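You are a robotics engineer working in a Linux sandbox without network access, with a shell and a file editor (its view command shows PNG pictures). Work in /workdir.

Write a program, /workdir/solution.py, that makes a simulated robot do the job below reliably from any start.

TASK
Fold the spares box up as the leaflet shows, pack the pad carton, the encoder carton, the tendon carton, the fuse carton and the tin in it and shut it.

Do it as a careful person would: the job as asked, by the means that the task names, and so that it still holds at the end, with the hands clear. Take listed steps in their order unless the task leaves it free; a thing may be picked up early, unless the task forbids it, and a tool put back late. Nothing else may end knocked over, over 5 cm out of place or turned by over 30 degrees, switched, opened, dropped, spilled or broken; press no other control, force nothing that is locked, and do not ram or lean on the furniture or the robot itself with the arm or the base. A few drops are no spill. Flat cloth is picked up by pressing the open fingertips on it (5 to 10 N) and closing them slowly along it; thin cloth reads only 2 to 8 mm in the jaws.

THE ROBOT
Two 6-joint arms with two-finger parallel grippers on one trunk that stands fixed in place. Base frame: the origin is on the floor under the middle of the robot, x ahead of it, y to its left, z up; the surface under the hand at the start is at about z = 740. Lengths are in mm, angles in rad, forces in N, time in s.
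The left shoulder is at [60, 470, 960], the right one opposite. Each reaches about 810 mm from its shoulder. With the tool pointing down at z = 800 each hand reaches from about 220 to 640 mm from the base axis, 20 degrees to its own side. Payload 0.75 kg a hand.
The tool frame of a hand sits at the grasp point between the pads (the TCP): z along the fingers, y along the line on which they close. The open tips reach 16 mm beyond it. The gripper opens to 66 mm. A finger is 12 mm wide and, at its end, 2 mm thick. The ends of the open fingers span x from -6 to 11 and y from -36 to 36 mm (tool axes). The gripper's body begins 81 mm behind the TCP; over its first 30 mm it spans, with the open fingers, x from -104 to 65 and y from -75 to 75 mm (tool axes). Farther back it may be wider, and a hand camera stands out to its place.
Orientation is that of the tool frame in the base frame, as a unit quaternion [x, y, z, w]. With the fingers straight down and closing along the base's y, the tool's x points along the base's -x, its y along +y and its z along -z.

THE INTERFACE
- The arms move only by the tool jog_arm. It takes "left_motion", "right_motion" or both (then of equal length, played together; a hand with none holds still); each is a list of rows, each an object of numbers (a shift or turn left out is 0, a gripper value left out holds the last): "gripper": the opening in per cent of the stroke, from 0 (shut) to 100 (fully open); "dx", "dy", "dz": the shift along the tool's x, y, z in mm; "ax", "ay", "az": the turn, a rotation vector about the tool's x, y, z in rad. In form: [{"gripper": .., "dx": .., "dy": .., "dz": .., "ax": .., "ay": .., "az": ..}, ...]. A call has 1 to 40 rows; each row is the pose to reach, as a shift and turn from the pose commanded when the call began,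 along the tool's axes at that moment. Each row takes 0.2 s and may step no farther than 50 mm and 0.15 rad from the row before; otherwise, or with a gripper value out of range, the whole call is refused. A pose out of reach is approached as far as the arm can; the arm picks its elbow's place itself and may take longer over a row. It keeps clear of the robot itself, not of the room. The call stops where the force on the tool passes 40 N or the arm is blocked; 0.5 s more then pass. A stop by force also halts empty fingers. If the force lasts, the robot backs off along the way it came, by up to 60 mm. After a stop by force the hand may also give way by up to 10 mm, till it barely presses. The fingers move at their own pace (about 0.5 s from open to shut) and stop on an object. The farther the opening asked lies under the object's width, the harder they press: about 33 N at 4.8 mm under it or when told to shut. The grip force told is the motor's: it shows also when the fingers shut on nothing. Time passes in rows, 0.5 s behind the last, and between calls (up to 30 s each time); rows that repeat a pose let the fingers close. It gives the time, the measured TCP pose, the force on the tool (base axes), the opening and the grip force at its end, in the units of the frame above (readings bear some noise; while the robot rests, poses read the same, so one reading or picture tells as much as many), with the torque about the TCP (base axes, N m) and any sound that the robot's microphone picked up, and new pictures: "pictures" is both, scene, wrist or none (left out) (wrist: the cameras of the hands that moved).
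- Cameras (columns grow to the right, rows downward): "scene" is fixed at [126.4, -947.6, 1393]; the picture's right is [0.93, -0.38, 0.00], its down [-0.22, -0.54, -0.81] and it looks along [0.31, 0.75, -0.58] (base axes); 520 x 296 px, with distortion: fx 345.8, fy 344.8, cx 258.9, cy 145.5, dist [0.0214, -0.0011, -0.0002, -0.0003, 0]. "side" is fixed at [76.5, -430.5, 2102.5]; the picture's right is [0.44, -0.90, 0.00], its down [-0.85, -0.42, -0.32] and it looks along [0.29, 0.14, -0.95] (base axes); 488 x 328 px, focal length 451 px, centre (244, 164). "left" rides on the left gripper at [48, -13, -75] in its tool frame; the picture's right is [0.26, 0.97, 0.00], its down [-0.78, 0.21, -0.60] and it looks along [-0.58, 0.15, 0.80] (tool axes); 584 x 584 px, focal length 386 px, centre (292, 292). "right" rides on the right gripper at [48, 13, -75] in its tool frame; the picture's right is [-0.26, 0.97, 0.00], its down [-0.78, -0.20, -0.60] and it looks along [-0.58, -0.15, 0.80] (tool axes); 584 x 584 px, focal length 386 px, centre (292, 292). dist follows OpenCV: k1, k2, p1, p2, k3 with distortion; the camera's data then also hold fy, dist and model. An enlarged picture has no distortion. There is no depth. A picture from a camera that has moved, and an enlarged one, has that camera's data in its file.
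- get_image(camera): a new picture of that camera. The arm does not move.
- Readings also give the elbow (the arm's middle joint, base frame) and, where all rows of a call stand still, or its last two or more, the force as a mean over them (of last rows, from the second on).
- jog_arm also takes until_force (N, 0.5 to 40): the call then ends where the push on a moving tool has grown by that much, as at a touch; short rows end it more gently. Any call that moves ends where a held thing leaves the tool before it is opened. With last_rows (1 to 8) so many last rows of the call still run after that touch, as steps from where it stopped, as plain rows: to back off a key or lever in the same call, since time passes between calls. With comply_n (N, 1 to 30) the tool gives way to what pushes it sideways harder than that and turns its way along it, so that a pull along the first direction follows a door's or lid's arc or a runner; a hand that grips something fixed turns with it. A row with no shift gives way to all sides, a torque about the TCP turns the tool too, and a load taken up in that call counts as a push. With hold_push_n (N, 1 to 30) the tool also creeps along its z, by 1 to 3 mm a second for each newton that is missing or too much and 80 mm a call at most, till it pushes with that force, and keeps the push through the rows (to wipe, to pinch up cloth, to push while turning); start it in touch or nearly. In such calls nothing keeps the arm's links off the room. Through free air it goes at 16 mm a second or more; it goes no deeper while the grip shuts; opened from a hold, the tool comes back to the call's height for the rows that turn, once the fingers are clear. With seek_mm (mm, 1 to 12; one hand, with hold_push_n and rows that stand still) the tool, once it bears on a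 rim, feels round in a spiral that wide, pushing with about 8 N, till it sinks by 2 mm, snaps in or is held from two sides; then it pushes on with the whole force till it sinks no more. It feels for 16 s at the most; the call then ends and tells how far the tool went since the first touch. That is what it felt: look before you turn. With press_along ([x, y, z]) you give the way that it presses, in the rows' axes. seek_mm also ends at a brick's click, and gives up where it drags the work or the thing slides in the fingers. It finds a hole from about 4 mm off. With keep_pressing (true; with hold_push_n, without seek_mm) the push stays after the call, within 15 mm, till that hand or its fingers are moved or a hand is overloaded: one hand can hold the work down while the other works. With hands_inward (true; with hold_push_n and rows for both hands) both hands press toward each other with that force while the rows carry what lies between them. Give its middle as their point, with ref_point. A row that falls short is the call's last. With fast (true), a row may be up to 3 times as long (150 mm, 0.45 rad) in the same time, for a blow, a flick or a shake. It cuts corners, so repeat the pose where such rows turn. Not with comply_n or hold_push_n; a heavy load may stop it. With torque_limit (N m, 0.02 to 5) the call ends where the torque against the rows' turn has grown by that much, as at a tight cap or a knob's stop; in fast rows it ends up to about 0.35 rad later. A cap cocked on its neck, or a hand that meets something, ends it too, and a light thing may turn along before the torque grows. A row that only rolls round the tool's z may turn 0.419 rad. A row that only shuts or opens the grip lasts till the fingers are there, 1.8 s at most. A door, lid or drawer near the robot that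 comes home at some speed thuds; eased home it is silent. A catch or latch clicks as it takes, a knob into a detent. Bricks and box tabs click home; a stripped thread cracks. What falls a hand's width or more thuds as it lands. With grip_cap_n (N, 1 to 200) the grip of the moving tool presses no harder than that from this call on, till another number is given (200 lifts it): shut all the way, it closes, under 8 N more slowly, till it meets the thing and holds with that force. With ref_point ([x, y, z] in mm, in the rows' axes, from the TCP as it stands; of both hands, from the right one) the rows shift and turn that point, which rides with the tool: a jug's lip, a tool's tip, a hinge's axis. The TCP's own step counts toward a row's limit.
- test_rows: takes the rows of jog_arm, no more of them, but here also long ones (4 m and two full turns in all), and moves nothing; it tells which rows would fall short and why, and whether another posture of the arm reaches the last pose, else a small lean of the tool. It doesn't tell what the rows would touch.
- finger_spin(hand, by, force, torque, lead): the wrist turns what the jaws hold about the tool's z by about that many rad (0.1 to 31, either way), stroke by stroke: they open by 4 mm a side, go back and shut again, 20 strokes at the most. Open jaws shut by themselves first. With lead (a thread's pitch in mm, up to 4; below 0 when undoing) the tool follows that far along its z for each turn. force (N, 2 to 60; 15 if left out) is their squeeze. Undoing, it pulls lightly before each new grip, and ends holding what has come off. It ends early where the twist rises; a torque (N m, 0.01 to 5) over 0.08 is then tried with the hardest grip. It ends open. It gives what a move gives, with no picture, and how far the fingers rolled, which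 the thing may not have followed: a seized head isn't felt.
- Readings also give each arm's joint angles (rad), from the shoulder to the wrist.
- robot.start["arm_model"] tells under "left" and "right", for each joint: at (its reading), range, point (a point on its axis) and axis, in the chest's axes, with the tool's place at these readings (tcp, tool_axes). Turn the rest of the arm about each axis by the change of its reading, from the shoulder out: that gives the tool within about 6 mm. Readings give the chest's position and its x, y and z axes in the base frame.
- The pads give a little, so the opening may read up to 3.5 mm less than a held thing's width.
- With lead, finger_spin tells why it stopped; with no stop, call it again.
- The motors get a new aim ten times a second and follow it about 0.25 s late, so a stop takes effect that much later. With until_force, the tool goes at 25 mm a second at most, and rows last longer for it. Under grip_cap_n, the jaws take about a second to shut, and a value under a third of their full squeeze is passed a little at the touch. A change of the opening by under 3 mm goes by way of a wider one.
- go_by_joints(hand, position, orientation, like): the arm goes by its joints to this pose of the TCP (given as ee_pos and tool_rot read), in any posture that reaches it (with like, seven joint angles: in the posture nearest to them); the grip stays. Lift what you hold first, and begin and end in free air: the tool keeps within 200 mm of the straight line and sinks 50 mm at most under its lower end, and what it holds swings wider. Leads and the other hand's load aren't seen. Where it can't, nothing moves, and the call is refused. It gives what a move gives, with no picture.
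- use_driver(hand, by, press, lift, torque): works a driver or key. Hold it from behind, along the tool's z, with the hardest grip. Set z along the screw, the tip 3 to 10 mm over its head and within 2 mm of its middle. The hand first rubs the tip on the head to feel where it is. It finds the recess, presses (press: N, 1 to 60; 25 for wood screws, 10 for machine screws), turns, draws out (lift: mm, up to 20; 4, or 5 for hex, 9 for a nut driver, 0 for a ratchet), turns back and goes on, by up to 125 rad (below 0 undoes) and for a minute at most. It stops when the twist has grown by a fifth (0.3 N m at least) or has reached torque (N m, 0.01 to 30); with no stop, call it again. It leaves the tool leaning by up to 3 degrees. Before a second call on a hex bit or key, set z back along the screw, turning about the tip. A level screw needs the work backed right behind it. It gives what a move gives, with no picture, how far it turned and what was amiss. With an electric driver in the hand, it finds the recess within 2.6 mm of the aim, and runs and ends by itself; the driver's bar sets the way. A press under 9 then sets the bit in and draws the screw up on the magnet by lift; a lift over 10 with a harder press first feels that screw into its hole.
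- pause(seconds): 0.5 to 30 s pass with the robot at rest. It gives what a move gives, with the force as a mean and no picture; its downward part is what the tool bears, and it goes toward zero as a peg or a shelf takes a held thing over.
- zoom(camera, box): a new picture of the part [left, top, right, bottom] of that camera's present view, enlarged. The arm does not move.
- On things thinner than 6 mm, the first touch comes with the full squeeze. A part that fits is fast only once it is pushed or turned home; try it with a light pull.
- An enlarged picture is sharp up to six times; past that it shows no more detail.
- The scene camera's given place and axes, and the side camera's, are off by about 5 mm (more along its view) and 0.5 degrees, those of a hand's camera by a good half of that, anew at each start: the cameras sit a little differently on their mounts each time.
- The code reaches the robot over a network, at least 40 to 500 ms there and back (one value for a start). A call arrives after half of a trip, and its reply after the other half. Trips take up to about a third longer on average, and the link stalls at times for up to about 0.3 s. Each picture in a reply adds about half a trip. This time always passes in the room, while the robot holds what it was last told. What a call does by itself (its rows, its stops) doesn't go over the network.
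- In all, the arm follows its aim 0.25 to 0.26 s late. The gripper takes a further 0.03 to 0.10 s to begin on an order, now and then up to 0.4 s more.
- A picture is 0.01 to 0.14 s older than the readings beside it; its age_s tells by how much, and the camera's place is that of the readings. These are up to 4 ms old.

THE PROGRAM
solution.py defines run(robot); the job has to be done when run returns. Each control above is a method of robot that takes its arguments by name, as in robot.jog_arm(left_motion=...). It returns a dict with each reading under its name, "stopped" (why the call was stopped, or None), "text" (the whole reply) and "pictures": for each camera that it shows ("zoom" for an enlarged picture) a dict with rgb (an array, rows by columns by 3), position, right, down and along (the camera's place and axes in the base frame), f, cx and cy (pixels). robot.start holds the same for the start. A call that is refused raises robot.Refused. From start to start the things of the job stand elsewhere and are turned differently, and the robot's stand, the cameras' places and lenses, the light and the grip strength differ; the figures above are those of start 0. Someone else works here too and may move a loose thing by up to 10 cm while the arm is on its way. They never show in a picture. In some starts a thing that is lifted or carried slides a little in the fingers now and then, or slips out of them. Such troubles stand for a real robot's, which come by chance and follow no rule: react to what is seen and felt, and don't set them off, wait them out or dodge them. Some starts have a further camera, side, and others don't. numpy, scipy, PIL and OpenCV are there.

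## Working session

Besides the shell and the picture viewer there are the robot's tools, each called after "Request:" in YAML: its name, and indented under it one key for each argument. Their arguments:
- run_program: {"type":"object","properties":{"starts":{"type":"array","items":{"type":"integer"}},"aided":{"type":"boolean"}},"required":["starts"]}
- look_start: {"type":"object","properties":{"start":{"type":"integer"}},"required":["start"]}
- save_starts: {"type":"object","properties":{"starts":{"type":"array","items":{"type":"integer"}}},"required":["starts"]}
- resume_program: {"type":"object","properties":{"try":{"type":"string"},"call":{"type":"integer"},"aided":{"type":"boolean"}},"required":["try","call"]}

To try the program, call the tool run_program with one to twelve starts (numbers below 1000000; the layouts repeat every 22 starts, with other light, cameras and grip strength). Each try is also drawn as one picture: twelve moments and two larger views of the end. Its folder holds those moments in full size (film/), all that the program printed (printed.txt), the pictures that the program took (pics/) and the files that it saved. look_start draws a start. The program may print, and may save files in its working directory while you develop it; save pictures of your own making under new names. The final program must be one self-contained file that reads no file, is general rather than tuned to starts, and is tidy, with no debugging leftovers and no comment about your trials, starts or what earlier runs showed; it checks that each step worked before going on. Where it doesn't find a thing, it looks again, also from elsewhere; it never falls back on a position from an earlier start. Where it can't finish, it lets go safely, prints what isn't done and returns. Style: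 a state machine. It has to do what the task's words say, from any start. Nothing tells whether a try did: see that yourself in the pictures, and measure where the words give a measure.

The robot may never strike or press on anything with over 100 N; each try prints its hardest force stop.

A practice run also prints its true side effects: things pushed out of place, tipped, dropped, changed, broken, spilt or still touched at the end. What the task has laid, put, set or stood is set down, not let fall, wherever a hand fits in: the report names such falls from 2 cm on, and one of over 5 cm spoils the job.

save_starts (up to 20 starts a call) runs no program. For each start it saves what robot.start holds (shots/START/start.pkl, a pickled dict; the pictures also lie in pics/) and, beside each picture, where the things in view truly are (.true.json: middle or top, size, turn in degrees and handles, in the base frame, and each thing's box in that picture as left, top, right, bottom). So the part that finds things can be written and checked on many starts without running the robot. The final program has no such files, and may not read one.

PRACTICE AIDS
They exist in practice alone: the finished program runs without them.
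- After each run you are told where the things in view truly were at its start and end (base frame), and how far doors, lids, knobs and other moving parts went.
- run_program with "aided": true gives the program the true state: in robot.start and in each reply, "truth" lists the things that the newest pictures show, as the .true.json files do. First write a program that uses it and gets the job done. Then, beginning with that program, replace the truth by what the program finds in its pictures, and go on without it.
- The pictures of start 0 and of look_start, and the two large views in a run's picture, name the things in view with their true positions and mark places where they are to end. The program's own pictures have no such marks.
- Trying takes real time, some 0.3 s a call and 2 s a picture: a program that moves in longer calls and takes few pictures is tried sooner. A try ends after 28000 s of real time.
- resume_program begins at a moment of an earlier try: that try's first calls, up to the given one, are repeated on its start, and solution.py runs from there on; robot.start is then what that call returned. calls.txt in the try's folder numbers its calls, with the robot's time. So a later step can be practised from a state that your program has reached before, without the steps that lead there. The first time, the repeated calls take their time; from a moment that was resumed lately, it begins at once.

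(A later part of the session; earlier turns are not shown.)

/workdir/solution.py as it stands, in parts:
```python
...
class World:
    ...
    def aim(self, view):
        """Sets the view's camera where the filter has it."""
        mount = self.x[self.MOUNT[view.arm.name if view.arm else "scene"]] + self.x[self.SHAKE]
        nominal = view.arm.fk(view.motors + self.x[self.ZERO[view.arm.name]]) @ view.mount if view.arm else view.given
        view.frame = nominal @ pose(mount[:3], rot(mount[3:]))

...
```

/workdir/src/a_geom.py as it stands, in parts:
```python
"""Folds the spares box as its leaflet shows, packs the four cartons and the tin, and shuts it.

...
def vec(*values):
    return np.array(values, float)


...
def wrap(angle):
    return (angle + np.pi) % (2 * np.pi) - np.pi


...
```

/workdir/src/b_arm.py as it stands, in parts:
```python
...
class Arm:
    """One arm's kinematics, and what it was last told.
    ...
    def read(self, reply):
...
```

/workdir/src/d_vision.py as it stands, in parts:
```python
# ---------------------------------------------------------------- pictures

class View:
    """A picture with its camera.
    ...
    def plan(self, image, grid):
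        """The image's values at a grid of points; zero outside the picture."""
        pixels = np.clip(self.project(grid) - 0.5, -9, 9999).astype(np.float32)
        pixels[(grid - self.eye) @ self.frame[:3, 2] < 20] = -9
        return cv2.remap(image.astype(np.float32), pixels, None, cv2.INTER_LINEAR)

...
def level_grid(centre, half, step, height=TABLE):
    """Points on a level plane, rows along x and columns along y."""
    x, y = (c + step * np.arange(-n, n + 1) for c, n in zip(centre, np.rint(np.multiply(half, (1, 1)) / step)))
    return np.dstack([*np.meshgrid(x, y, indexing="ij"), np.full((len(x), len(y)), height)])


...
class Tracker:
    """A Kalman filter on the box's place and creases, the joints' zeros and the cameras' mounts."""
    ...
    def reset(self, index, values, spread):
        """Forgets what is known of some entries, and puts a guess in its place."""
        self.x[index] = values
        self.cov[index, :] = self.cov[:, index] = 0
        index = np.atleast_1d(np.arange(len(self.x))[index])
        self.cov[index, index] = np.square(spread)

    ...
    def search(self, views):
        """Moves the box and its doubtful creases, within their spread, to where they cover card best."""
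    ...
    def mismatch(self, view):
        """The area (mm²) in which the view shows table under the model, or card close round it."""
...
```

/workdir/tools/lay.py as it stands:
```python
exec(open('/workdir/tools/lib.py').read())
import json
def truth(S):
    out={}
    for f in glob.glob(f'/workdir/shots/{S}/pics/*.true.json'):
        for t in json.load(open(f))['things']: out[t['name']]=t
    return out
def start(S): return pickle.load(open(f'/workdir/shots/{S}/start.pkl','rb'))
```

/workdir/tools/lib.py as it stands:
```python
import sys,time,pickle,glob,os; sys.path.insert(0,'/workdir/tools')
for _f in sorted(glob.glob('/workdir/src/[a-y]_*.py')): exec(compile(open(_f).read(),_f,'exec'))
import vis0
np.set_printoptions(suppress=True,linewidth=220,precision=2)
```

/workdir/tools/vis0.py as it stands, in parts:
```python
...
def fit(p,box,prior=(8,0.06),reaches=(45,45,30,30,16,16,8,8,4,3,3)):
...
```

View /workdir/start0/pics/000_scene.png

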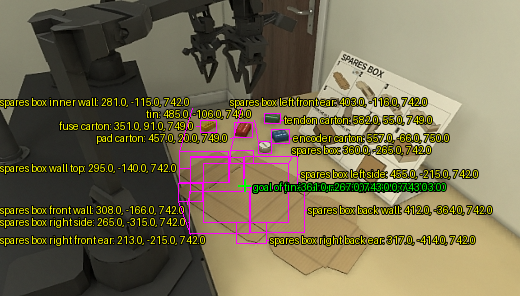

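```bash
cd /workdir; cat tools/mos.py; cat > /tmp/lays.py <<'E'
exec(open('/workdir/tools/lay.py').read().replace('import vis0',''))
for S in range(22):
    t=truth(S); b=t['spares box']
    print(S,'box',np.round(b['centre'][:2]),round(((b['yaw']+180+180)%360)-180),'|',' '.join(f"{k[:3]}{np.round(v['centre']).astype(int).tolist()}" for k,v in t.items() if 'carton' in k or k=='tin'), [k for k in t if 'box' not in k and 'carton' not in k and k!='tin'] if S<2 else '')
E
python3 /tmp/lays.py
```

```text
import sys,glob,cv2,numpy as np
# mos.py run pattern [cols] [width] [first] [last] [crop x0 y0 x1 y1]
run=glob.glob(f'/workdir/runs/{sys.argv[1]}*')[0]; fs=sorted(glob.glob(f'{run}/{sys.argv[2]}'))
a=[int(x) for x in sys.argv[3:]]+[None]*9; cols=a[0] or 3; W=a[1] or 450; fs=fs[a[2]:a[3]]
ims=[]
for f in fs:
    im=cv2.imread(f)
    if a[4] is not None: im=im[a[5]:a[7],a[4]:a[6]]
    im=cv2.resize(im,(W,int(W*im.shape[0]/im.shape[1])),interpolation=cv2.INTER_AREA if im.shape[1]>W else cv2.INTER_CUBIC); cv2.putText(im,f.split('/')[-1][:-4],(3,14),0,0.45,(0,255,255),1); ims.append(im)
H=max(i.shape[0] for i in ims); ims=[np.pad(i,((0,H-i.shape[0]),(0,0),(0,0))) for i in ims]
while len(ims)%cols: ims.append(ims[0]*0)
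cv2.imwrite('/workdir/out/a.png',np.vstack([np.hstack(ims[i:i+cols]) for i in range(0,len(ims),cols)]))
0 box [ 360. -265.] 28 | pad[457, 20, 749] enc[557, -66, 750] ten[582, 55, 749] fus[351, 91, 749] tin[485, -106, 749] []
1 box [ 414. -131.] -13 | pad[397, 126, 749] enc[493, 282, 750] ten[570, 101, 749] fus[304, 121, 749] tin[586, 221, 749] []
2 box [ 433. -151.] -4 | pad[326, 60, 749] enc[505, 153, 750] ten[325, 253, 749] fus[578, 156, 749] tin[371, 163, 749] 
3 box [423. -46.] -5 | pad[346, 125, 752] enc[336, 265, 750] ten[499, 131, 752] fus[623, 122, 749] tin[435, 266, 749] 
4 box [492. -37.] 7 | pad[297, 30, 749] enc[364, 302, 750] ten[441, 218, 749] fus[581, 275, 749] tin[582, 161, 749] 
5 box [ 371. -184.] -2 | pad[295, 175, 749] enc[600, 189, 750] ten[464, 200, 749] fus[532, 72, 749] tin[321, -14, 752] 
6 box [298. -95.] -1 | pad[347, 42, 752] enc[342, 181, 750] ten[472, 109, 749] fus[510, 32, 749] tin[556, 110, 749] 
7 box [396. -54.] -34 | pad[369, 223, 749] enc[613, 313, 750] ten[595, 81, 749] fus[371, 324, 749] tin[273, 168, 749] 
8 box [ 391. -302.] -5 | pad[405, 126, 749] enc[332, -40, 750] ten[459, -50, 749] fus[598, 90, 749] tin[597, -19, 749] 
9 box [463. -95.] 32 | pad[331, 226, 749] enc[486, 315, 750] ten[711, 259, 749] fus[324, 130, 749] tin[412, 277, 749] 
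10 box [ 396. -192.] -3 | pad[521, 144, 749] enc[545, 33, 750] ten[413, 146, 749] fus[420, 72, 749] tin[311, 68, 749] 
11 box [ 474. -125.] 4 | pad[642, 170, 749] enc[318, 96, 750] ten[449, 133, 749] fus[557, 153, 749] tin[341, -12, 752] 
12 box [ 316. -248.] 13 | pad[461, -43, 749] enc[548, -48, 750] ten[556, 137, 749] fus[345, 54, 749] tin[639, 80, 749] 
13 box [ 285. -163.] -33 | pad[392, 73, 749] enc[519, 187, 750] ten[626, 91, 749] fus[287, 175, 749] tin[489, -14, 749] 
14 box [ 352. -164.] 4 | pad[352, 107, 749] enc[333, 206, 750] ten[562, 183, 749] fus[433, 133, 749] tin[636, 120, 749] 
15 box [ 412. -226.] 29 | pad[287, 0, 749] enc[380, 30, 750] ten[416, 139, 749] fus[547, 55, 749] tin[607, -98, 749] 
16 box [404. -60.] -28 | pad[316, 250, 749] enc[524, 183, 750] ten[423, 242, 749] fus[689, 152, 749] tin[523, 282, 749] 
17 box [453. -50.] -15 | pad[388, 205, 749] enc[493, 217, 750] ten[521, 286, 749] fus[578, 198, 749] tin[651, 190, 749] 
18 box [ 440. -136.] -23 | pad[453, 40, 752] enc[539, 115, 750] ten[578, 31, 751] fus[299, 157, 749] tin[660, 116, 749] 
19 box [ 444. -112.] 11 | pad[274, 191, 749] enc[431, 142, 750] ten[523, 132, 749] fus[433, 221, 749] tin[617, 96, 749] 
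20 box [ 465. -214.] 10 | pad[328, 23, 749] enc[360, 120, 750] ten[510, 48, 749] fus[593, 119, 749] tin[566, -1, 749] 
21 box [421. -54.] -30 | pad[509, 250, 749] enc[423, 240, 750] ten[493, 115, 752] fus[317, 209, 749] tin[648, 145, 749] 
```

```bash
cd /workdir; sed -i 's/^import vis0//' tools/lib.py; cat > tools/t_find.py <<'E'
exec(open('/workdir/tools/lay.py').read())
ims=[]
for S in list(range(24))+[44,45]:
    st=start(S); t=truth(S)['spares box']; tb=vec(*t['centre'][:2],wrap(np.radians(t['yaw']+180)))
    L,R=Arm(st,'left'),Arm(st,'right'); v=View(st['pictures']['scene'])
    k=Tracker(); k.reset(k.PLACE,(400,-150,0),(110,130,1.2)); t0=time.time(); k.aim(v); k.search([v]); t1=time.time()
    e0=(k.place-tb)*[1,1,57]; k.reset(k.PLACE,k.place,(10,10,0.05)); m=k.fit([v],search=False); 
    s=f'{S} {e0} fit {(k.place-tb)*[1,1,57]} m={m} mis={k.mismatch(v)} t={t1-t0:.1f},{time.time()-t1:.1f}'
    vs=[v]
    for a in (R,L):
        u=View(st['pictures'][a.name],a); m=k.fit([u],search=False); s+=f' | {a.name[0]} m={m} mis={k.mismatch(u)}'; vs.append(u)
    print(s,(k.place-tb)*[1,1,57])
    if S<22:
        g=level_grid((475,-100),(325,550),5); im=np.zeros(g.shape,np.uint8)
        im[...,1]=200*(v.plan(v.bare,g)>.5); im[...,2]=255*(v.plan(v.card,g)>.5); im[...,0]=255*(v.plan(v.white,g)>.5)
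        im=np.ascontiguousarray(im[::-1,::-1]); cv2.putText(im,str(S),(3,14),0,0.5,(255,255,255),1); ims.append(im)
ims+=[ims[0]*0]*2
cv2.imwrite('out/a.png',np.vstack([np.hstack(ims[i:i+4]) for i in range(0,24,4)]))
E
python3 tools/t_find.py
```

```text
0 [ -2.5  -17.5    0.64] fit [ 0.09 -8.74 -0.14] m=349 mis=0 t=0.4,0.2 | r m=234 mis=0 | l m=48 mis=0 [-0.81 -6.26 -0.09]
1 [ 8.5  -4.   -1.32] fit [ 7.19 -3.46 -0.75] m=331 mis=603 t=0.4,0.2 | r m=250 mis=54 | l m=0 mis=0 [ 2.77 -3.94 -0.6 ]
2 [-0.5  3.5 -0.3] fit [-2.52  1.23 -0.19] m=351 mis=558 t=0.4,0.2 | r m=237 mis=216 | l m=0 mis=0 [-0.73  1.86 -0.24]
3 [-10.5  -4.    0.7] fit [-2.18  4.83  0.77] m=236 mis=2664 t=0.4,0.2 | r m=265 mis=0 | l m=17 mis=36 [-7.82  4.56  0.91]
4 [ 0.5  -3.   -0.55] fit [ 3.06  0.04 -0.35] m=362 mis=252 t=0.4,0.2 | r m=244 mis=0 | l m=33 mis=0 [ 1.11  2.22 -0.24]
5 [ -1.   -11.    -0.86] fit [-8.52 -7.01 -0.31] m=246 mis=261 t=0.4,0.2 | r m=130 mis=90 | l m=50 mis=0 [-1.91 -3.75 -0.13]
6 [-5.5  10.    0.28] fit [-3.97  7.64  0.09] m=243 mis=0 t=0.4,0.2 | r m=187 mis=252 | l m=36 mis=0 [-1.96  2.57  0.1 ]
7 [-13.5   9.   -1.8] fit [-11.85   6.06  -0.83] m=265 mis=522 t=0.4,0.2 | r m=155 mis=0 | l m=43 mis=0 [-3.57  6.1  -0.61]
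8 [ 1.5   9.5  -0.01] fit [0.16 9.66 0.01] m=332 mis=0 t=0.4,0.2 | r m=154 mis=0 | l m=29 mis=0 [-1.54  5.67 -0.07]
9 [-10.5  -12.5    0.23] fit [-9.7  -9.1  -0.14] m=354 mis=0 t=0.4,0.2 | r m=228 mis=0 | l m=42 mis=0 [ 0.25 -5.55 -0.48]
10 [ 9.   -0.5   0.13] fit [10.02  2.35 -0.52] m=357 mis=72 t=0.4,0.2 | r m=230 mis=126 | l m=40 mis=0 [ 0.53  2.55 -0.26]
11 [11.    5.   -0.42] fit [ 4.63  0.3  -0.2 ] m=340 mis=135 t=0.4,0.2 | r m=255 mis=0 | l m=40 mis=0 [-1.53 -2.63 -0.  ]
12 [-6.  -2.   0.6] fit [-3.38 -3.04 -0.09] m=244 mis=234 t=0.4,0.2 | r m=126 mis=0 | l m=0 mis=0 [ 2.59 -1.16  0.07]
13 [-2.5   3.   -0.66] fit [ 0.05 -1.84 -0.53] m=225 mis=414 t=0.4,0.2 | r m=111 mis=0 | l m=71 mis=0 [ 0.64  0.61 -0.51]
14 [0.5  4.   1.72] fit [3.19 7.74 0.9 ] m=300 mis=288 t=0.4,0.2 | r m=140 mis=144 | l m=54 mis=0 [3.21 4.38 0.72]
15 [-12.   -14.     1.07] fit [-9.53 -5.24  0.52] m=362 mis=306 t=0.4,0.2 | r m=0 mis=85779 | l m=38 mis=0 [-7.55 -5.59  0.4 ]
16 [11.   -5.   -1.36] fit [12.47 -4.   -1.31] m=294 mis=0 t=0.4,0.2 | r m=143 mis=36 | l m=52 mis=0 [ 8.31 -5.27 -1.16]
17 [  2.   -12.5   -0.04] fit [ 3.44 -8.28 -0.33] m=357 mis=225 t=0.4,0.2 | r m=292 mis=0 | l m=30 mis=0 [ 1.11 -3.52 -0.18]
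18 [-2.5  11.   -1.34] fit [-1.29  8.31 -0.14] m=270 mis=819 t=0.4,0.2 | r m=120 mis=36 | l m=0 mis=0 [-1.96  4.49 -0.24]
19 [ 1.   -0.5  -0.97] fit [ 1.22  2.74 -0.35] m=360 mis=0 t=0.4,0.2 | r m=287 mis=0 | l m=85 mis=0 [-0.73 -0.2  -0.24]
20 [-7.5  -3.5   0.03] fit [-12.92  -4.4   -0.2 ] m=361 mis=63 t=0.4,0.2 | r m=267 mis=0 | l m=103 mis=0 [-4.16 -8.18 -0.47]
21 [-1.    4.   -0.08] fit [-1.43  1.8   0.47] m=327 mis=207 t=0.4,0.2 | r m=154 mis=0 | l m=24 mis=0 [0.1  1.09 0.49]
22 [12.5   0.   -0.78] fit [13.13 -0.27 -0.8 ] m=354 mis=0 t=0.4,0.2 | r m=214 mis=0 | l m=44 mis=0 [ 1.71 -1.98 -0.36]
23 [-14.   -11.5   -1.32] fit [-8.14 -4.7  -0.41] m=339 mis=540 t=0.4,0.2 | r m=155 mis=108 | l m=42 mis=0 [-4.98 -5.73 -0.58]
44 [ 5.   -2.5  -0.07] fit [ 3.58 -0.13 -0.37] m=357 mis=0 t=0.4,0.2 | r m=232 mis=0 | l m=49 mis=0 [ 0.61 -0.74 -0.26]
45 [ 6.   -4.   -1.32] fit [ 7.78 -0.75 -0.52] m=339 mis=576 t=0.4,0.2 | r m=266 mis=0 | l m=41 mis=0 [ 4.33 -4.58 -0.49]
```

View /workdir/out/a.png

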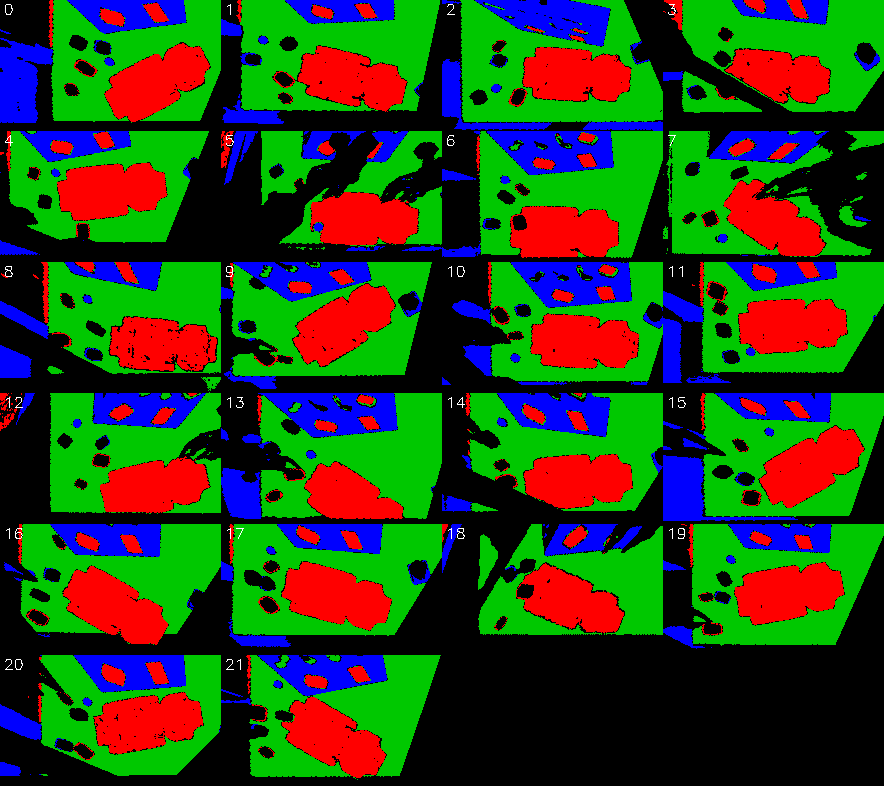

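```bash
cd /workdir; cat > /tmp/c.py <<'E'
exec(open('/workdir/tools/lay.py').read())
for S in list(range(24))+[44]:
    st=start(S); p=st['pictures']['scene']; print(S,np.round(p['position']),np.round(p['along'],2),p['rgb'].shape[:2],round(p['f']),'side' in st['pictures'],st['pictures']['left']['rgb'].shape[:2],round(st['pictures']['left']['f']),np.round(st['left_ee_pos']),np.round(st['right_ee_pos']))
print(Arm(start(0),'left').limits, Arm(start(0),'left').hand)
E
python3 /tmp/c.py; cat tools/side.py | head -40
```

```text
0 [ 126. -948. 1393.] [ 0.31  0.75 -0.58] (296, 520) 346 True (584, 584) 386 [349.  44. 970.] [ 355. -286. 1078.]
1 [ 311. -783. 1445.] [ 0.16  0.71 -0.68] (296, 520) 278 True (584, 584) 386 [456. 274. 979.] [ 284.  -49. 1071.]
2 [ 683. -699. 1567.] [-0.26  0.6  -0.76] (296, 520) 276 True (584, 584) 386 [ 401.  305. 1054.] [ 335. -111. 1033.]
3 [-180. -911. 1542.] [ 0.48  0.67 -0.56] (296, 520) 402 True (584, 584) 386 [ 410.  271. 1021.] [ 281.  -68. 1064.]
4 [ 177. -561. 1589.] [ 0.23  0.57 -0.79] (296, 520) 328 True (584, 584) 386 [ 445.  336. 1009.] [ 288.  -10. 1071.]
5 [-124.  611. 1773.] [ 0.43 -0.57 -0.7 ] (296, 520) 402 True (584, 584) 386 [ 312.  165. 1041.] [ 322. -144.  999.]
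6 [ 266. -693. 1524.] [ 0.19  0.6  -0.77] (296, 520) 284 True (584, 584) 386 [371. 190. 990.] [ 272.  -94. 1075.]
7 [ 100. 1058. 1515.] [ 0.27 -0.78 -0.56] (296, 520) 402 True (584, 584) 386 [370. 276. 987.] [350. -35. 974.]
8 [ -67. -859. 1359.] [ 0.45  0.67 -0.59] (296, 520) 311 True (584, 584) 386 [345.  71. 984.] [ 442. -302. 1029.]
9 [  236. -1040.  1696.] [ 0.19  0.75 -0.63] (296, 520) 402 True (584, 584) 386 [ 346.  235. 1069.] [343. -81. 979.]
10 [ 188. -741. 1568.] [ 0.18  0.58 -0.79] (296, 520) 298 True (584, 584) 386 [ 324.  139. 1061.] [ 322. -145. 1035.]
11 [ 109. -827. 1388.] [ 0.41  0.69 -0.6 ] (296, 520) 388 True (584, 584) 386 [ 374.  184. 1011.] [ 325. -136. 1049.]
12 [ -98.  626. 1759.] [ 0.38 -0.6  -0.7 ] (296, 520) 402 True (584, 584) 386 [348. 689. 993.] [ 349. -228.  983.]
13 [ 264. -832. 1511.] [ 0.19  0.66 -0.72] (296, 520) 292 True (584, 584) 386 [ 331.  121. 1041.] [ 384. -161.  965.]
14 [  -7. -743. 1397.] [ 0.42  0.66 -0.62] (296, 520) 305 True (584, 584) 386 [ 361.  210. 1059.] [ 322. -144. 1012.]
15 [ 206. -957. 1364.] [ 0.27  0.79 -0.54] (296, 520) 374 True (584, 584) 386 [ 344.   73. 1016.] [ 379. -290. 1020.]
16 [ 105. -700. 1405.] [ 0.41  0.62 -0.67] (296, 520) 355 True (584, 584) 386 [ 354.  269. 1068.] [ 340.  -89. 1024.]
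17 [ 144. -687. 1376.] [ 0.41  0.66 -0.63] (296, 520) 295 True (584, 584) 386 [411. 340. 994.] [ 288.  -22. 1047.]
18 [-511.  847. 1686.] [ 0.69 -0.47 -0.55] (296, 520) 402 True (584, 584) 386 [322. 719. 982.] [ 397. -126.  965.]
19 [ 219. -650. 1565.] [ 0.26  0.58 -0.78] (296, 520) 323 True (584, 584) 386 [ 313.  164. 1066.] [ 276.  -86. 1066.]
20 [ -31. -796. 1370.] [ 0.57  0.58 -0.58] (296, 520) 402 True (584, 584) 386 [ 281.   62. 1069.] [ 360. -210. 1011.]
21 [ 240. -735. 1428.] [ 0.24  0.7  -0.67] (296, 520) 299 True (584, 584) 386 [436. 269. 983.] [ 342.  -87. 1022.]
22 [  292. -1000.  1377.] [ 0.12  0.8  -0.59] (296, 520) 327 True (584, 584) 386 [ 347.   59. 1000.] [ 356. -299. 1021.]
23 [ 117. -797. 1338.] [ 0.42  0.69 -0.59] (296, 520) 288 True (584, 584) 386 [ 357.  216. 1063.] [ 349.  -49. 1002.]
44 [  237. -1141.  1759.] [ 0.13  0.7  -0.7 ] (296, 520) 402 True (584, 584) 386 [350.  42. 976.] [ 352. -225. 1062.]
[[-3.05  3.05]
 [-1.82  1.22]
 [ 0.03  3.11]
 [-3.05  3.05]
 [-1.83  2.2 ]
 [-3.05  3.05]] 199.73357254102268
import sys,numpy as np,cv2,glob
src=''.join(open(f).read()+'\n' for f in sorted(glob.glob('/workdir/src/[a-e]_*.py'))); exec(src)
def lidpt(b,l,d,off=0,f=0,r=None):
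    F=folded({'back':b,'lid':l,'flap':f})
    return carry(F['lid'],(0,-137.5-d,-off))[1:] if r is None else carry(F['flap'],(0,-301.3-r,-off))[1:]
S=2.0
def px(p): return (int((p[0]+130)*S),int((230-p[1])*S))
def canvas(): return np.full((int(240*S),int(380*S),3),255,np.uint8)
def drawbox(im,ang,col=(40,90,160)):
    a=dict(front=90,rim=78,inner=102); a.update({('wing',1):90,('side',1):90}); a.update(ang); F=folded(a)
    cv2.line(im,px((-130,0)),px((250,0)),(0,0,0),1)
    for n in ('floor','front','rim','inner','back','lid','flap',('wing',1)):
        P=carry(F[n],PANELS[n][3]); cv2.polylines(im,[np.array([px(p[1:]) for p in P])],True,col,1 if isinstance(n,tuple) else 3)
def drawhand(im,tipmid,lean,o,col=(80,80,80)):
    """lean>0: body toward +v"""
    up=np.array([sind(lean),cosd(lean)]); c=np.array([cosd(lean),-sind(lean)])
    for s in (1,-1):
        P=[tipmid+s*c*(o/2+y)+up*z for y,z in ((0,0),(2,0),(30,63),(30,97),(0,97))]
        cv2.polylines(im,[np.array([px(p) for p in P])],True,col,1)
    P=[tipmid+c*y+up*z for y,z in ((-75,97),(75,97),(75,127),(-75,127))]; cv2.polylines(im,[np.array([px(p) for p in P])],True,col,1)
```

```bash
cd /workdir; cat runs/*/say.txt | grep STOP | sed 's/STOP [0-9]*//; s/[0-9.]\+/N/g' | sort | uniq -c; grep -n "pinch(g,L,'inner'\|'inner',49" ex/*.py | head; ls runs/044*; cat runs/044*/say.txt | cut -c1-260 | tail -32; cat runs/048*/say.txt | cut -c1-260
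```

```text
      1    stopped (left hand): the held thing left the tool; the commanded pose is now the measured one
      2    stopped in row N (left hand): the held thing left the tool; the commanded pose is now the measured one
      1    stopped in row N (right hand): the arm was blocked (hand on the other arm); the commanded pose is now the measured one
      1    stopped in row N (right hand): the arm was blocked; the commanded pose is now the measured one
      1    stopped in row N (right hand): the force on the tool passed its limit at N N (the readings are from after the stop) (hand on the other arm); the commanded pose is now the measured one
     17    stopped in row N (right hand): the force on the tool passed its limit at N N (the readings are from after the stop); the commanded pose is now the measured one
ex/p11.py:10:    G=grab(g,L,'inner',49.1,0,0,now(g,'inner')); say(G[:3,3])
ex/p12.py:5:    G=grab(g,L,'inner',49.1,0,0,25); say(G[:3,3])
ex/p13.py:4:    G=grab(g,L,'inner',49.1,0,0,15)
ex/p7.py:5:    for i,(n,W,st,roll,a) in enumerate(((('side',-1),51.1,0,0,12),(('side',1),51.1,0,np.pi,12),('inner',49.1,0,0,10),(('wing',-1),43.8,-235,0,12),(('wing',1),43.8,-235,np.pi,12),('flap',43,0,np.pi,12))):
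ex/p9.py:6:    pinch(g,R,'inner',49.1,0,0,0,44,a=10,hold=3); snap(g,'lip')
calls.txt
film
film.png
log.pkl
pics
printed.txt
say.txt
snap_298_shut.pkl
snap_299_end.pkl
solution.py
294 anchored at [ 3.9 79.5 31.7] d [ 0.5  0.1 -0.5] r [-0.  -0.   0.1] w=8.9 g=30.6 F=15 | wall top=52.0 inner wall=123.9 front wall=90.6 left front ear=90.0 left side=87.4 right side=87.4 left back ear=85.3 right back ear=85.6 back wall=-1.6 | box [367.0, -11
295 down at [-1.1 83.7  4.6] d [-1.1  4.9 -7.4] r [0.7 0.7 0.2] w=18.9 g=1.4 F=8 | front wall=90.2 inner wall=120.8 wall top=46.1 left front ear=89.8 left side=87.4 right side=87.5 left back ear=84.7 right back ear=85.0 | box [364.0, -108.0, 742.0] -176.0 tilt
296 9 at [-1.3 85.5  2. ] d [ -1.3   2.2 -10. ] r [0.3 0.4 0.2] w=10.5 g=10.8 F=9 | front wall=90.5 inner wall=121.4 wall top=55.6 left front ear=90.0 left side=87.6 right side=87.6 left back ear=84.6 right back ear=85.0 | box [364.0, -109.0, 742.0] -176.0 til
['stops so far: 2, the hardest at 40 N']
297 shut at [-1.7 87.8  2.2] d [-1.7  4.  -9.8] r [ 0.6  0.6 -0. ] w=8.2 g=26.1 F=22 | front wall=90.5 inner wall=120.9 wall top=58.5 left front ear=90.0 left side=87.7 right side=87.7 left back ear=84.6 right back ear=85.0 | box [363.0, -108.0, 742.0] -176.0 
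['stops so far: 2, the hardest at 40 N']
== snap 298 shut t=None
299 20 at [-2.4 84.5  2.5] d [-2.4  6.7 -9.5] r [1.4 0.8 0. ] w=20.2 g=2.3 F=12 | front wall=89.8 inner wall=117.5 wall top=48.1 left front ear=89.6 left side=87.7 right side=87.7 left back ear=84.5 right back ear=84.9 | box [362.0, -106.0, 741.0] -176.0 tilt 
['stops so far: 2, the hardest at 40 N']
Traceback (most recent call last):
  File "solution.py", line 810, in run
    try: experiment(rig)
  File "solution.py", line 1076, in experiment
    follow([S(12,o,2) for o in (30,40,50,66)]); tell(g,L,'66'); g.view(L)
  File "solution.py", line 1070, in <lambda>
    follow=lambda st,**k: g.follow(L,st,loose=True,**k)
  File "solution.py", line 324, in follow
    self.play({arm: arm.track(steps)}, False, **options)
  File "solution.py", line 230, in track
    q = self.solve(there)
  File "solution.py", line 189, in solve
    raise Trouble(f"the {self.name} hand can't reach {np.round(tip[:3, 3])}")
<run_path>.Trouble: the left hand can't reach [367. -45. 752.]

== snap 299 end t=534.3
309 touch at [-58.1  82.3  56.5] d [-0.1 -1.7 -0.5] r [-0.1  0.2 -0. ] w=0.0 g=24.7 F=10 | front wall=90.5 inner wall=119.6 wall top=58.6 right front ear=90.0 right side=87.9 left side=87.9 left back ear=84.4 right back ear=84.8 | box [365.0, -45.0, 743.0] -17
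['stops so far: 2, the hardest at 40 N']
310 press 5 at [-57.1  82.2  56.1] d [ 0.9 -1.8  2.1] r [-0.1 -0.1  0. ] w=0.0 g=24.7 F=16 | front wall=90.5 inner wall=118.8 wall top=60.1 right front ear=90.0 right side=87.9 left side=87.9 left back ear=84.4 right back ear=84.8 | box [365.0, -45.0, 742.0] -
['stops so far: 2, the hardest at 40 N']
311 press 9 at [-57.   81.6  53.8] d [ 1.  -2.4 -0.2] r [-0.2 -0.1  0. ] w=0.0 g=24.1 F=21 | front wall=89.9 inner wall=100.0 wall top=80.2 right front ear=89.6 right side=88.8 left side=88.8 left back ear=84.4 right back ear=84.8 | box [365.0, -45.0, 742.0] -
['heard: click, click', 'stops so far: 2, the hardest at 40 N']
312 press 13 at [-56.9  81.2  53.7] d [ 1.1 -2.8 -0.3] r [-0.2  0.  -0.1] w=0.0 g=24.4 F=26 | front wall=90.2 inner wall=99.9 wall top=80.5 right front ear=89.9 right side=88.8 left side=88.8 left back ear=84.4 right back ear=84.8 | box [365.0, -45.0, 742.0] -
['stops so far: 2, the hardest at 40 N']
== snap 313 pressed t=None
314 open at [-1.5 76.1  4.2] d [-1.5  0.8 -1.8] r [0.3 0.  0.1] w=25.1 g=0.0 F=20 | inner wall=98.4 front wall=90.3 wall top=82.0 right front ear=90.0 right side=88.9 left side=88.9 left back ear=84.4 right back ear=84.8 | box [364.0, -45.0, 742.0] -176.0 tilt
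316 off at [-57.4  79.8 137. ] d [-0.7 -1.  -1.9] r [0.  0.3 0. ] w=0.0 g=24.6 F=8 | inner wall=98.0 front wall=89.5 wall top=81.1 right front ear=89.6 left side=88.9 right side=88.9 left back ear=84.4 right back ear=84.8 | box [364.0, -47.0, 741.0] -176.0 til
317 open at [-0.3 63.7  5. ] d [-0.3  0.9 -1. ] r [ 0.2  0.2 -0.1] w=50.0 g=0.1 F=23 | inner wall=98.0 front wall=89.5 wall top=81.1 right front ear=89.6 left side=88.9 right side=88.9 left back ear=84.4 right back ear=84.7 | box [365.0, -49.0, 741.0] -176.0 t
== snap 318 end t=None
```

```bash
cd /workdir; for r in 042 043; do echo "# $r"; cat runs/$r*/say.txt | cut -c1-250 | grep -v "^\[" | tail -22; done; cat runs/063*/say.txt | cut -c1-220 | grep -v "^\["; cat runs/062*/say.txt | cut -c1-220 | grep -v "^\[" | head -20
```

```text
# 042
277 outside at [ -1.1 176.   39.2] d [-1.1  1.7 -0.7] r [ 0.1  0.1 -0.1] w=66.2 g=0.0 F=10 | inner wall=33.2 wall top=1.4 left back ear=85.5 right back ear=85.9 front wall=39.8 left side=81.9 right side=84.4 left front ear=81.7 | box [366.0, -115.0, 
278 f1 at [  1.5 106.2  68.7] d [1.5 1.4 0.9] r [ 0.2  0.1 -0.4] w=66.1 g=0.1 F=12 | inner wall=40.1 wall top=3.5 front wall=73.6 right back ear=85.9 left back ear=85.5 left front ear=85.9 right front ear=86.9 left side=80.5 | box [366.0, -115.0, 741
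279 psi=80 at [ 1.2 82.8 52.6] d [ 1.2 -0.6  3.9] r [-0.3  0.2  0.1] w=66.2 g=0.0 F=11 | wall top=10.0 inner wall=65.3 front wall=77.4 left front ear=86.8 right back ear=85.9 left back ear=85.5 right front ear=87.5 left side=80.5 | box [366.0, -115.0
280 psi=105 at [ 1.8 74.9 42.6] d [1.8 0.3 3.5] r [-0.4 -0.1  0.2] w=48.8 g=2.5 F=16 | wall top=11.4 inner wall=89.1 front wall=75.6 left front ear=86.4 right front ear=87.2 left back ear=85.5 right back ear=85.9 left side=80.4 | box [366.0, -115.0, 
  STOP 281 stopped in row 5 (left hand): the held thing left the tool; the commanded pose is now the measured one
Traceback (most recent call last):
  File "solution.py", line 797, in run
    try: experiment(rig)
  File "solution.py", line 1055, in experiment
    rollover(g,L,R)
  File "solution.py", line 1041, in rollover
    g.follow(L,[A(f1,p) for p in np.linspace(110,130,5)]); tell(g,L,'psi=130'); g.view(L)
  File "solution.py", line 311, in follow
    self.play({arm: arm.track(steps)}, False, **options)
  File "solution.py", line 297, in play
    raise Trouble(reply["stopped"] or next(l for l in reply["text"].split("\n") if "out of reach" in l))
<run_path>.Trouble: stopped in row 5 (left hand): the held thing left the tool; the commanded pose is now the measured one

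== snap 281 end t=512.4
# 043
283 psi=130 at [ 4.  72.5 45.4] d [ 4.  -4.4 14.3] r [-1.5 -0.7  0.4] w=34.4 g=0.2 F=13 | wall top=8.5 inner wall=92.1 front wall=88.4 left front ear=89.3 left back ear=85.5 right back ear=85.9 left side=83.3 right side=83.7 | box [366.0, -115.0, 741
== snap 284 psi130 t=None
287 alone at [ 4.2 71.8 45.5] d [ 4.2 -5.  14.3] r [-1.4 -1.   0.1] w=34.4 g=0.9 F=11 | wall top=8.5 inner wall=91.4 front wall=89.0 left front ear=89.5 left side=83.3 right side=83.7 left back ear=85.5 right back ear=85.9 | box [366.0, -115.0, 741.0
288 psi=150 at [ 3.2 76.8 37.5] d [ 3.2 -1.1 12.5] r [-1.4 -0.8  0.6] w=24.8 g=1.9 F=12 | wall top=10.7 inner wall=125.7 front wall=90.0 left front ear=89.6 left side=85.4 right side=85.4 left back ear=85.4 right back ear=85.7 | box [365.0, -115.0, 7
289 psi=165 at [ 2.7 77.8 34. ] d [ 2.7 -2.1 13.2] r [-1.  -0.7 -0. ] w=19.4 g=7.0 F=21 | wall top=22.8 inner wall=126.1 front wall=90.4 left front ear=89.9 left side=86.2 right side=86.2 left back ear=85.3 right back ear=85.7 | box [365.0, -113.0, 7
291 psi=180 at [ 2.9 79.  33.9] d [ 2.9 -4.3 17.9] r [-1.2 -1.  -0.2] w=14.6 g=29.1 F=22 | wall top=32.8 inner wall=125.8 front wall=90.5 left front ear=89.9 left side=86.7 right side=86.7 left back ear=85.3 right back ear=85.7 | box [365.0, -113.0, 
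292 shut at [ 3.4 79.3 32.3] d [ 3.4 -3.9 18.3] r [-1.4 -1.  -0.3] w=12.0 g=21.4 F=18 | wall top=42.7 inner wall=124.1 front wall=90.5 left front ear=89.9 left side=87.0 right side=87.0 left back ear=85.3 right back ear=85.7 | box [366.0, -114.0, 741
== snap 293 squeezed t=None
295 free at [ 2.7 83.2 91.2] d [2.7 0.  7.2] r [-1.1 -0.7  0.2] w=41.4 g=4.7 F=8 | inner wall=104.2 front wall=84.8 wall top=25.1 left front ear=89.0 left side=87.1 right side=87.1 left back ear=85.1 right back ear=85.4 back wall=-2.0 | box [365.0, -
== snap 296 end t=None
0 (np.float64(181.1079678222744), np.float64(28.39031362188199)) (np.float64(181.14383697471948), np.float64(19.385288420449022)) (np.float64(161.35760236717633), np.float64(14.68608767963974)) (np.float64(163.2509010758
539 above at [ -1.8  57.7 158.8] d [ 0.3 -0.2  0.1] r [ 0.2 -0.2 -0.2] w=0.0 g=21.7 F=14 | lid flap=59.3 back wall=90.5 lid=53.8 left back ear=90.0 right back ear=90.0 left lid wing=92.9 right lid wing=88.7 left side=88.
541 on flap at [ -3.4  80.8 117.6] d [-1.4  0.8 -0.8] r [ 0.6 -0.2 -0.1] w=0.0 g=None F=0 | lid flap=61.9 back wall=90.5 lid=59.4 left back ear=90.0 right back ear=90.0 wall top=75.5 inner wall=103.4 left lid wing=92.9 f
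543 f80 at [ -2.   75.2 111.2] d [0.1 0.3 0.5] r [ 0.2 -0.2 -0.1] w=0.0 g=None F=0 | lid flap=75.0 back wall=89.6 lid=60.4 left back ear=89.6 wall top=75.5 right back ear=89.6 inner wall=103.4 front wall=89.6 left lid wi
545 f110 at [ -1.7  64.9 103. ] d [ 0.3  1.6 -0.8] r [ 0.3 -0.4 -0.1] w=0.0 g=None F=0 | lid flap=95.4 back wall=86.5 lid=64.1 wall top=75.5 left back ear=89.3 right back ear=89.3 inner wall=103.4 front wall=89.6 left li
== snap 546 folded t=None
548 in at [-2.6 78.  56.7] d [-0.6  6.4 -3.1] r [0.8 0.3 0.5] w=0.0 g=None F=0 | lid flap=89.2 wall top=75.4 inner wall=103.5 front wall=89.6 back wall=86.4 lid=78.2 left back ear=89.3 right back ear=89.3 left lid wing=9
== snap 548 in t=None
550 off at [-4.5 98.8 61.1] d [-2.4  2.2 -1.7] r [ 0.5 -0.1 -0.1] w=0.0 g=None F=0 | wall top=75.4 back wall=85.7 front wall=89.6 inner wall=103.5 lid=63.6 lid flap=60.8 left back ear=89.3 right back ear=89.3 left lid wi
552 over at [  8.4  52.1 105.1] d [10.5 11.   0.4] r [ 0.5 -0.2  0.5] w=0.0 g=None F=0 | lid flap=106.6 back wall=83.8 lid=66.2 left back ear=89.1 wall top=75.4 right back ear=89.1 inner wall=103.6 front wall=89.6 left l
555 down at [11.9 69.  53.5] d [14.  17.6 -0. ] r [ 0.9 -0.1  0.8] w=0.0 g=None F=0 | lid flap=91.9 wall top=75.4 inner wall=103.5 front wall=89.6 back wall=86.5 left back ear=89.3 lid=82.8 right back ear=89.3 left lid w
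== snap 555 down t=None
556 R off at [  -3.2 -167.4  163.8] d [0.6 0.7 2.4] r [ 0.1 -0.2 -0.1] w=64.9 g=0.1 F=12 | lid flap=91.9 wall top=75.4 inner wall=103.5 front wall=89.6 lid=82.8 left lid wing=90.5 right lid wing=88.7 left side=88.7 right
559 free at [  8.   64.9 137.5] d [-0.5  1.2 -1.2] r [ 0.1  0.2 -0.5] w=0.0 g=None F=0 | lid flap=92.0 wall top=75.4 inner wall=103.5 lid=82.7 front wall=89.6 left lid wing=90.5 right lid wing=88.7 back wall=86.6 left si
563 later at [  9.   63.5 144.6] d [ 0.5 -0.2  5.8] r [-0.3 -0.3 -0.6] w=0.0 g=None F=0 | lid flap=92.0 wall top=75.4 lid=82.7 inner wall=103.5 front wall=89.6 left lid wing=90.5 right lid wing=88.7 left side=88.7 right 
== snap 563 end t=None
   look 47 48 [ 5.3  2.  -0.3]
512 anchor at [ 1.3 85.  27.1] d [ 1.3  1.8 -5.9] r [0.5 0.3 0.1] w=8.3 g=30.7 F=11 | wall top=78.4 inner wall=102.0 front wall=89.9 left front ear=89.8 lid flap=60.0 left side=88.6 right side=88.6 left lid wing=92.9 | b
514 clamped at [   0.6 -308.2   22.1] d [0.6 2.4 0.9] r [ 0.4 -0.3  0.2] w=1.8 g=31.1 F=12 | wall top=78.4 lid flap=62.9 inner wall=102.0 front wall=90.0 left front ear=89.6 left side=88.7 left lid wing=92.9 right side=8
515 b at [   1.7 -250.1  160.6] d [ 1.7 -0.2 -0.6] r [ 0.3 -0.1  0.4] w=1.8 g=30.7 F=10 | wall top=78.4 lid flap=51.3 inner wall=102.0 front wall=90.5 left front ear=90.0 lid=11.8 left side=88.7 right side=88.7 left lid 
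516 b at [   0.5 -151.   223.6] d [0.5 0.1 0.6] r [0.3 0.2 0.4] w=1.8 g=30.2 F=17 | wall top=78.1 lid flap=41.9 inner wall=102.3 front wall=90.3 left front ear=89.9 left side=88.7 lid=11.7 right side=88.7 left lid wing=9
521 free at [   1.8 -287.7  171.2] d [ 1.8 -3.1  4. ] r [ 0.3 -0.1  0.2] w=49.3 g=None F=0 | wall top=77.8 inner wall=102.5 front wall=89.8 left front ear=89.6 lid flap=59.8 left side=88.7 right side=88.7 left lid wing=9
== snap 521 raised t=None
22.082413194472256
524 stop at [ 4.1 90.5 37.4] d [ 0.9  1.  -2.6] r [ 0.3  0.2 -0.1] w=0.0 g=21.4 F=10 | wall top=76.5 front wall=89.6 inner wall=102.5 left front ear=89.6 lid flap=59.8 left side=88.7 right side=88.7 left lid wing=92.9 | 
== snap 524 stop t=903.5
roll 3.141592653589793
526 under at [  -1.9 -288.    51.8] d [-1.9  0.6  1.4] r [ 0.  -0.3  0.3] w=0.0 g=24.3 F=8 | wall top=76.5 front wall=89.6 inner wall=102.5 lid flap=59.8 left front ear=89.6 left lid wing=92.9 right lid wing=88.7 left si
527 b41 at [   2.6 -246.3  119.4] d [ 2.6 -2.4  2.8] r [ 0.  -1.   0.1] w=11.8 g=0.1 F=8 | wall top=76.5 front wall=89.6 inner wall=102.5 lid flap=59.8 left front ear=89.6 lid=3.2 left lid wing=92.9 right lid wing=88.7 l
528 b63 at [   3.1 -194.1  153.2] d [ 3.1 -2.3  2. ] r [-0. -1. -0.] w=53.8 g=0.0 F=7 | wall top=76.4 front wall=89.6 inner wall=102.6 left front ear=89.6 lid flap=59.7 lid=7.9 left lid wing=92.9 right lid wing=88.7 left
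529 b86 at [   3.3 -118.7  169. ] d [ 3.3 -2.8  0.3] r [ 0.3 -0.3 -0.1] w=65.0 g=0.1 F=10 | wall top=76.3 front wall=89.6 inner wall=102.6 left front ear=89.6 lid=9.4 lid flap=59.7 left lid wing=92.9 right lid wing=88.7 
531 low at [   2.5 -115.3   79.5] d [ 2.5 -4.2 -0.3] r [-0.2 -0.3 -0. ] w=65.0 g=None F=0 | wall top=75.5 front wall=89.6 inner wall=103.4 left front ear=89.6 lid=6.9 back wall=83.3 left back ear=89.1 right back ear=89.1
== snap 531 low t=None
533 l24 at [  5.7 -89.9  78.5] d [ 5.7 -3.3  1. ] r [ 0.1 -1.  -0.1] w=65.0 g=None F=0 | wall top=75.5 front wall=89.7 inner wall=103.4 left front ear=89.6 lid=18.4 back wall=90.5 left back ear=90.1 right back ear=90.1 l
535 l57 at [  5.5 -67.5  63.8] d [ 5.5 -1.3  2.4] r [ 0.7 -0.5 -0.4] w=65.1 g=None F=0 | wall top=75.5 front wall=89.7 inner wall=103.4 back wall=90.5 left front ear=89.6 lid=53.2 left back ear=90.1 right back ear=90.1 l
== snap 535 hooked t=None
```

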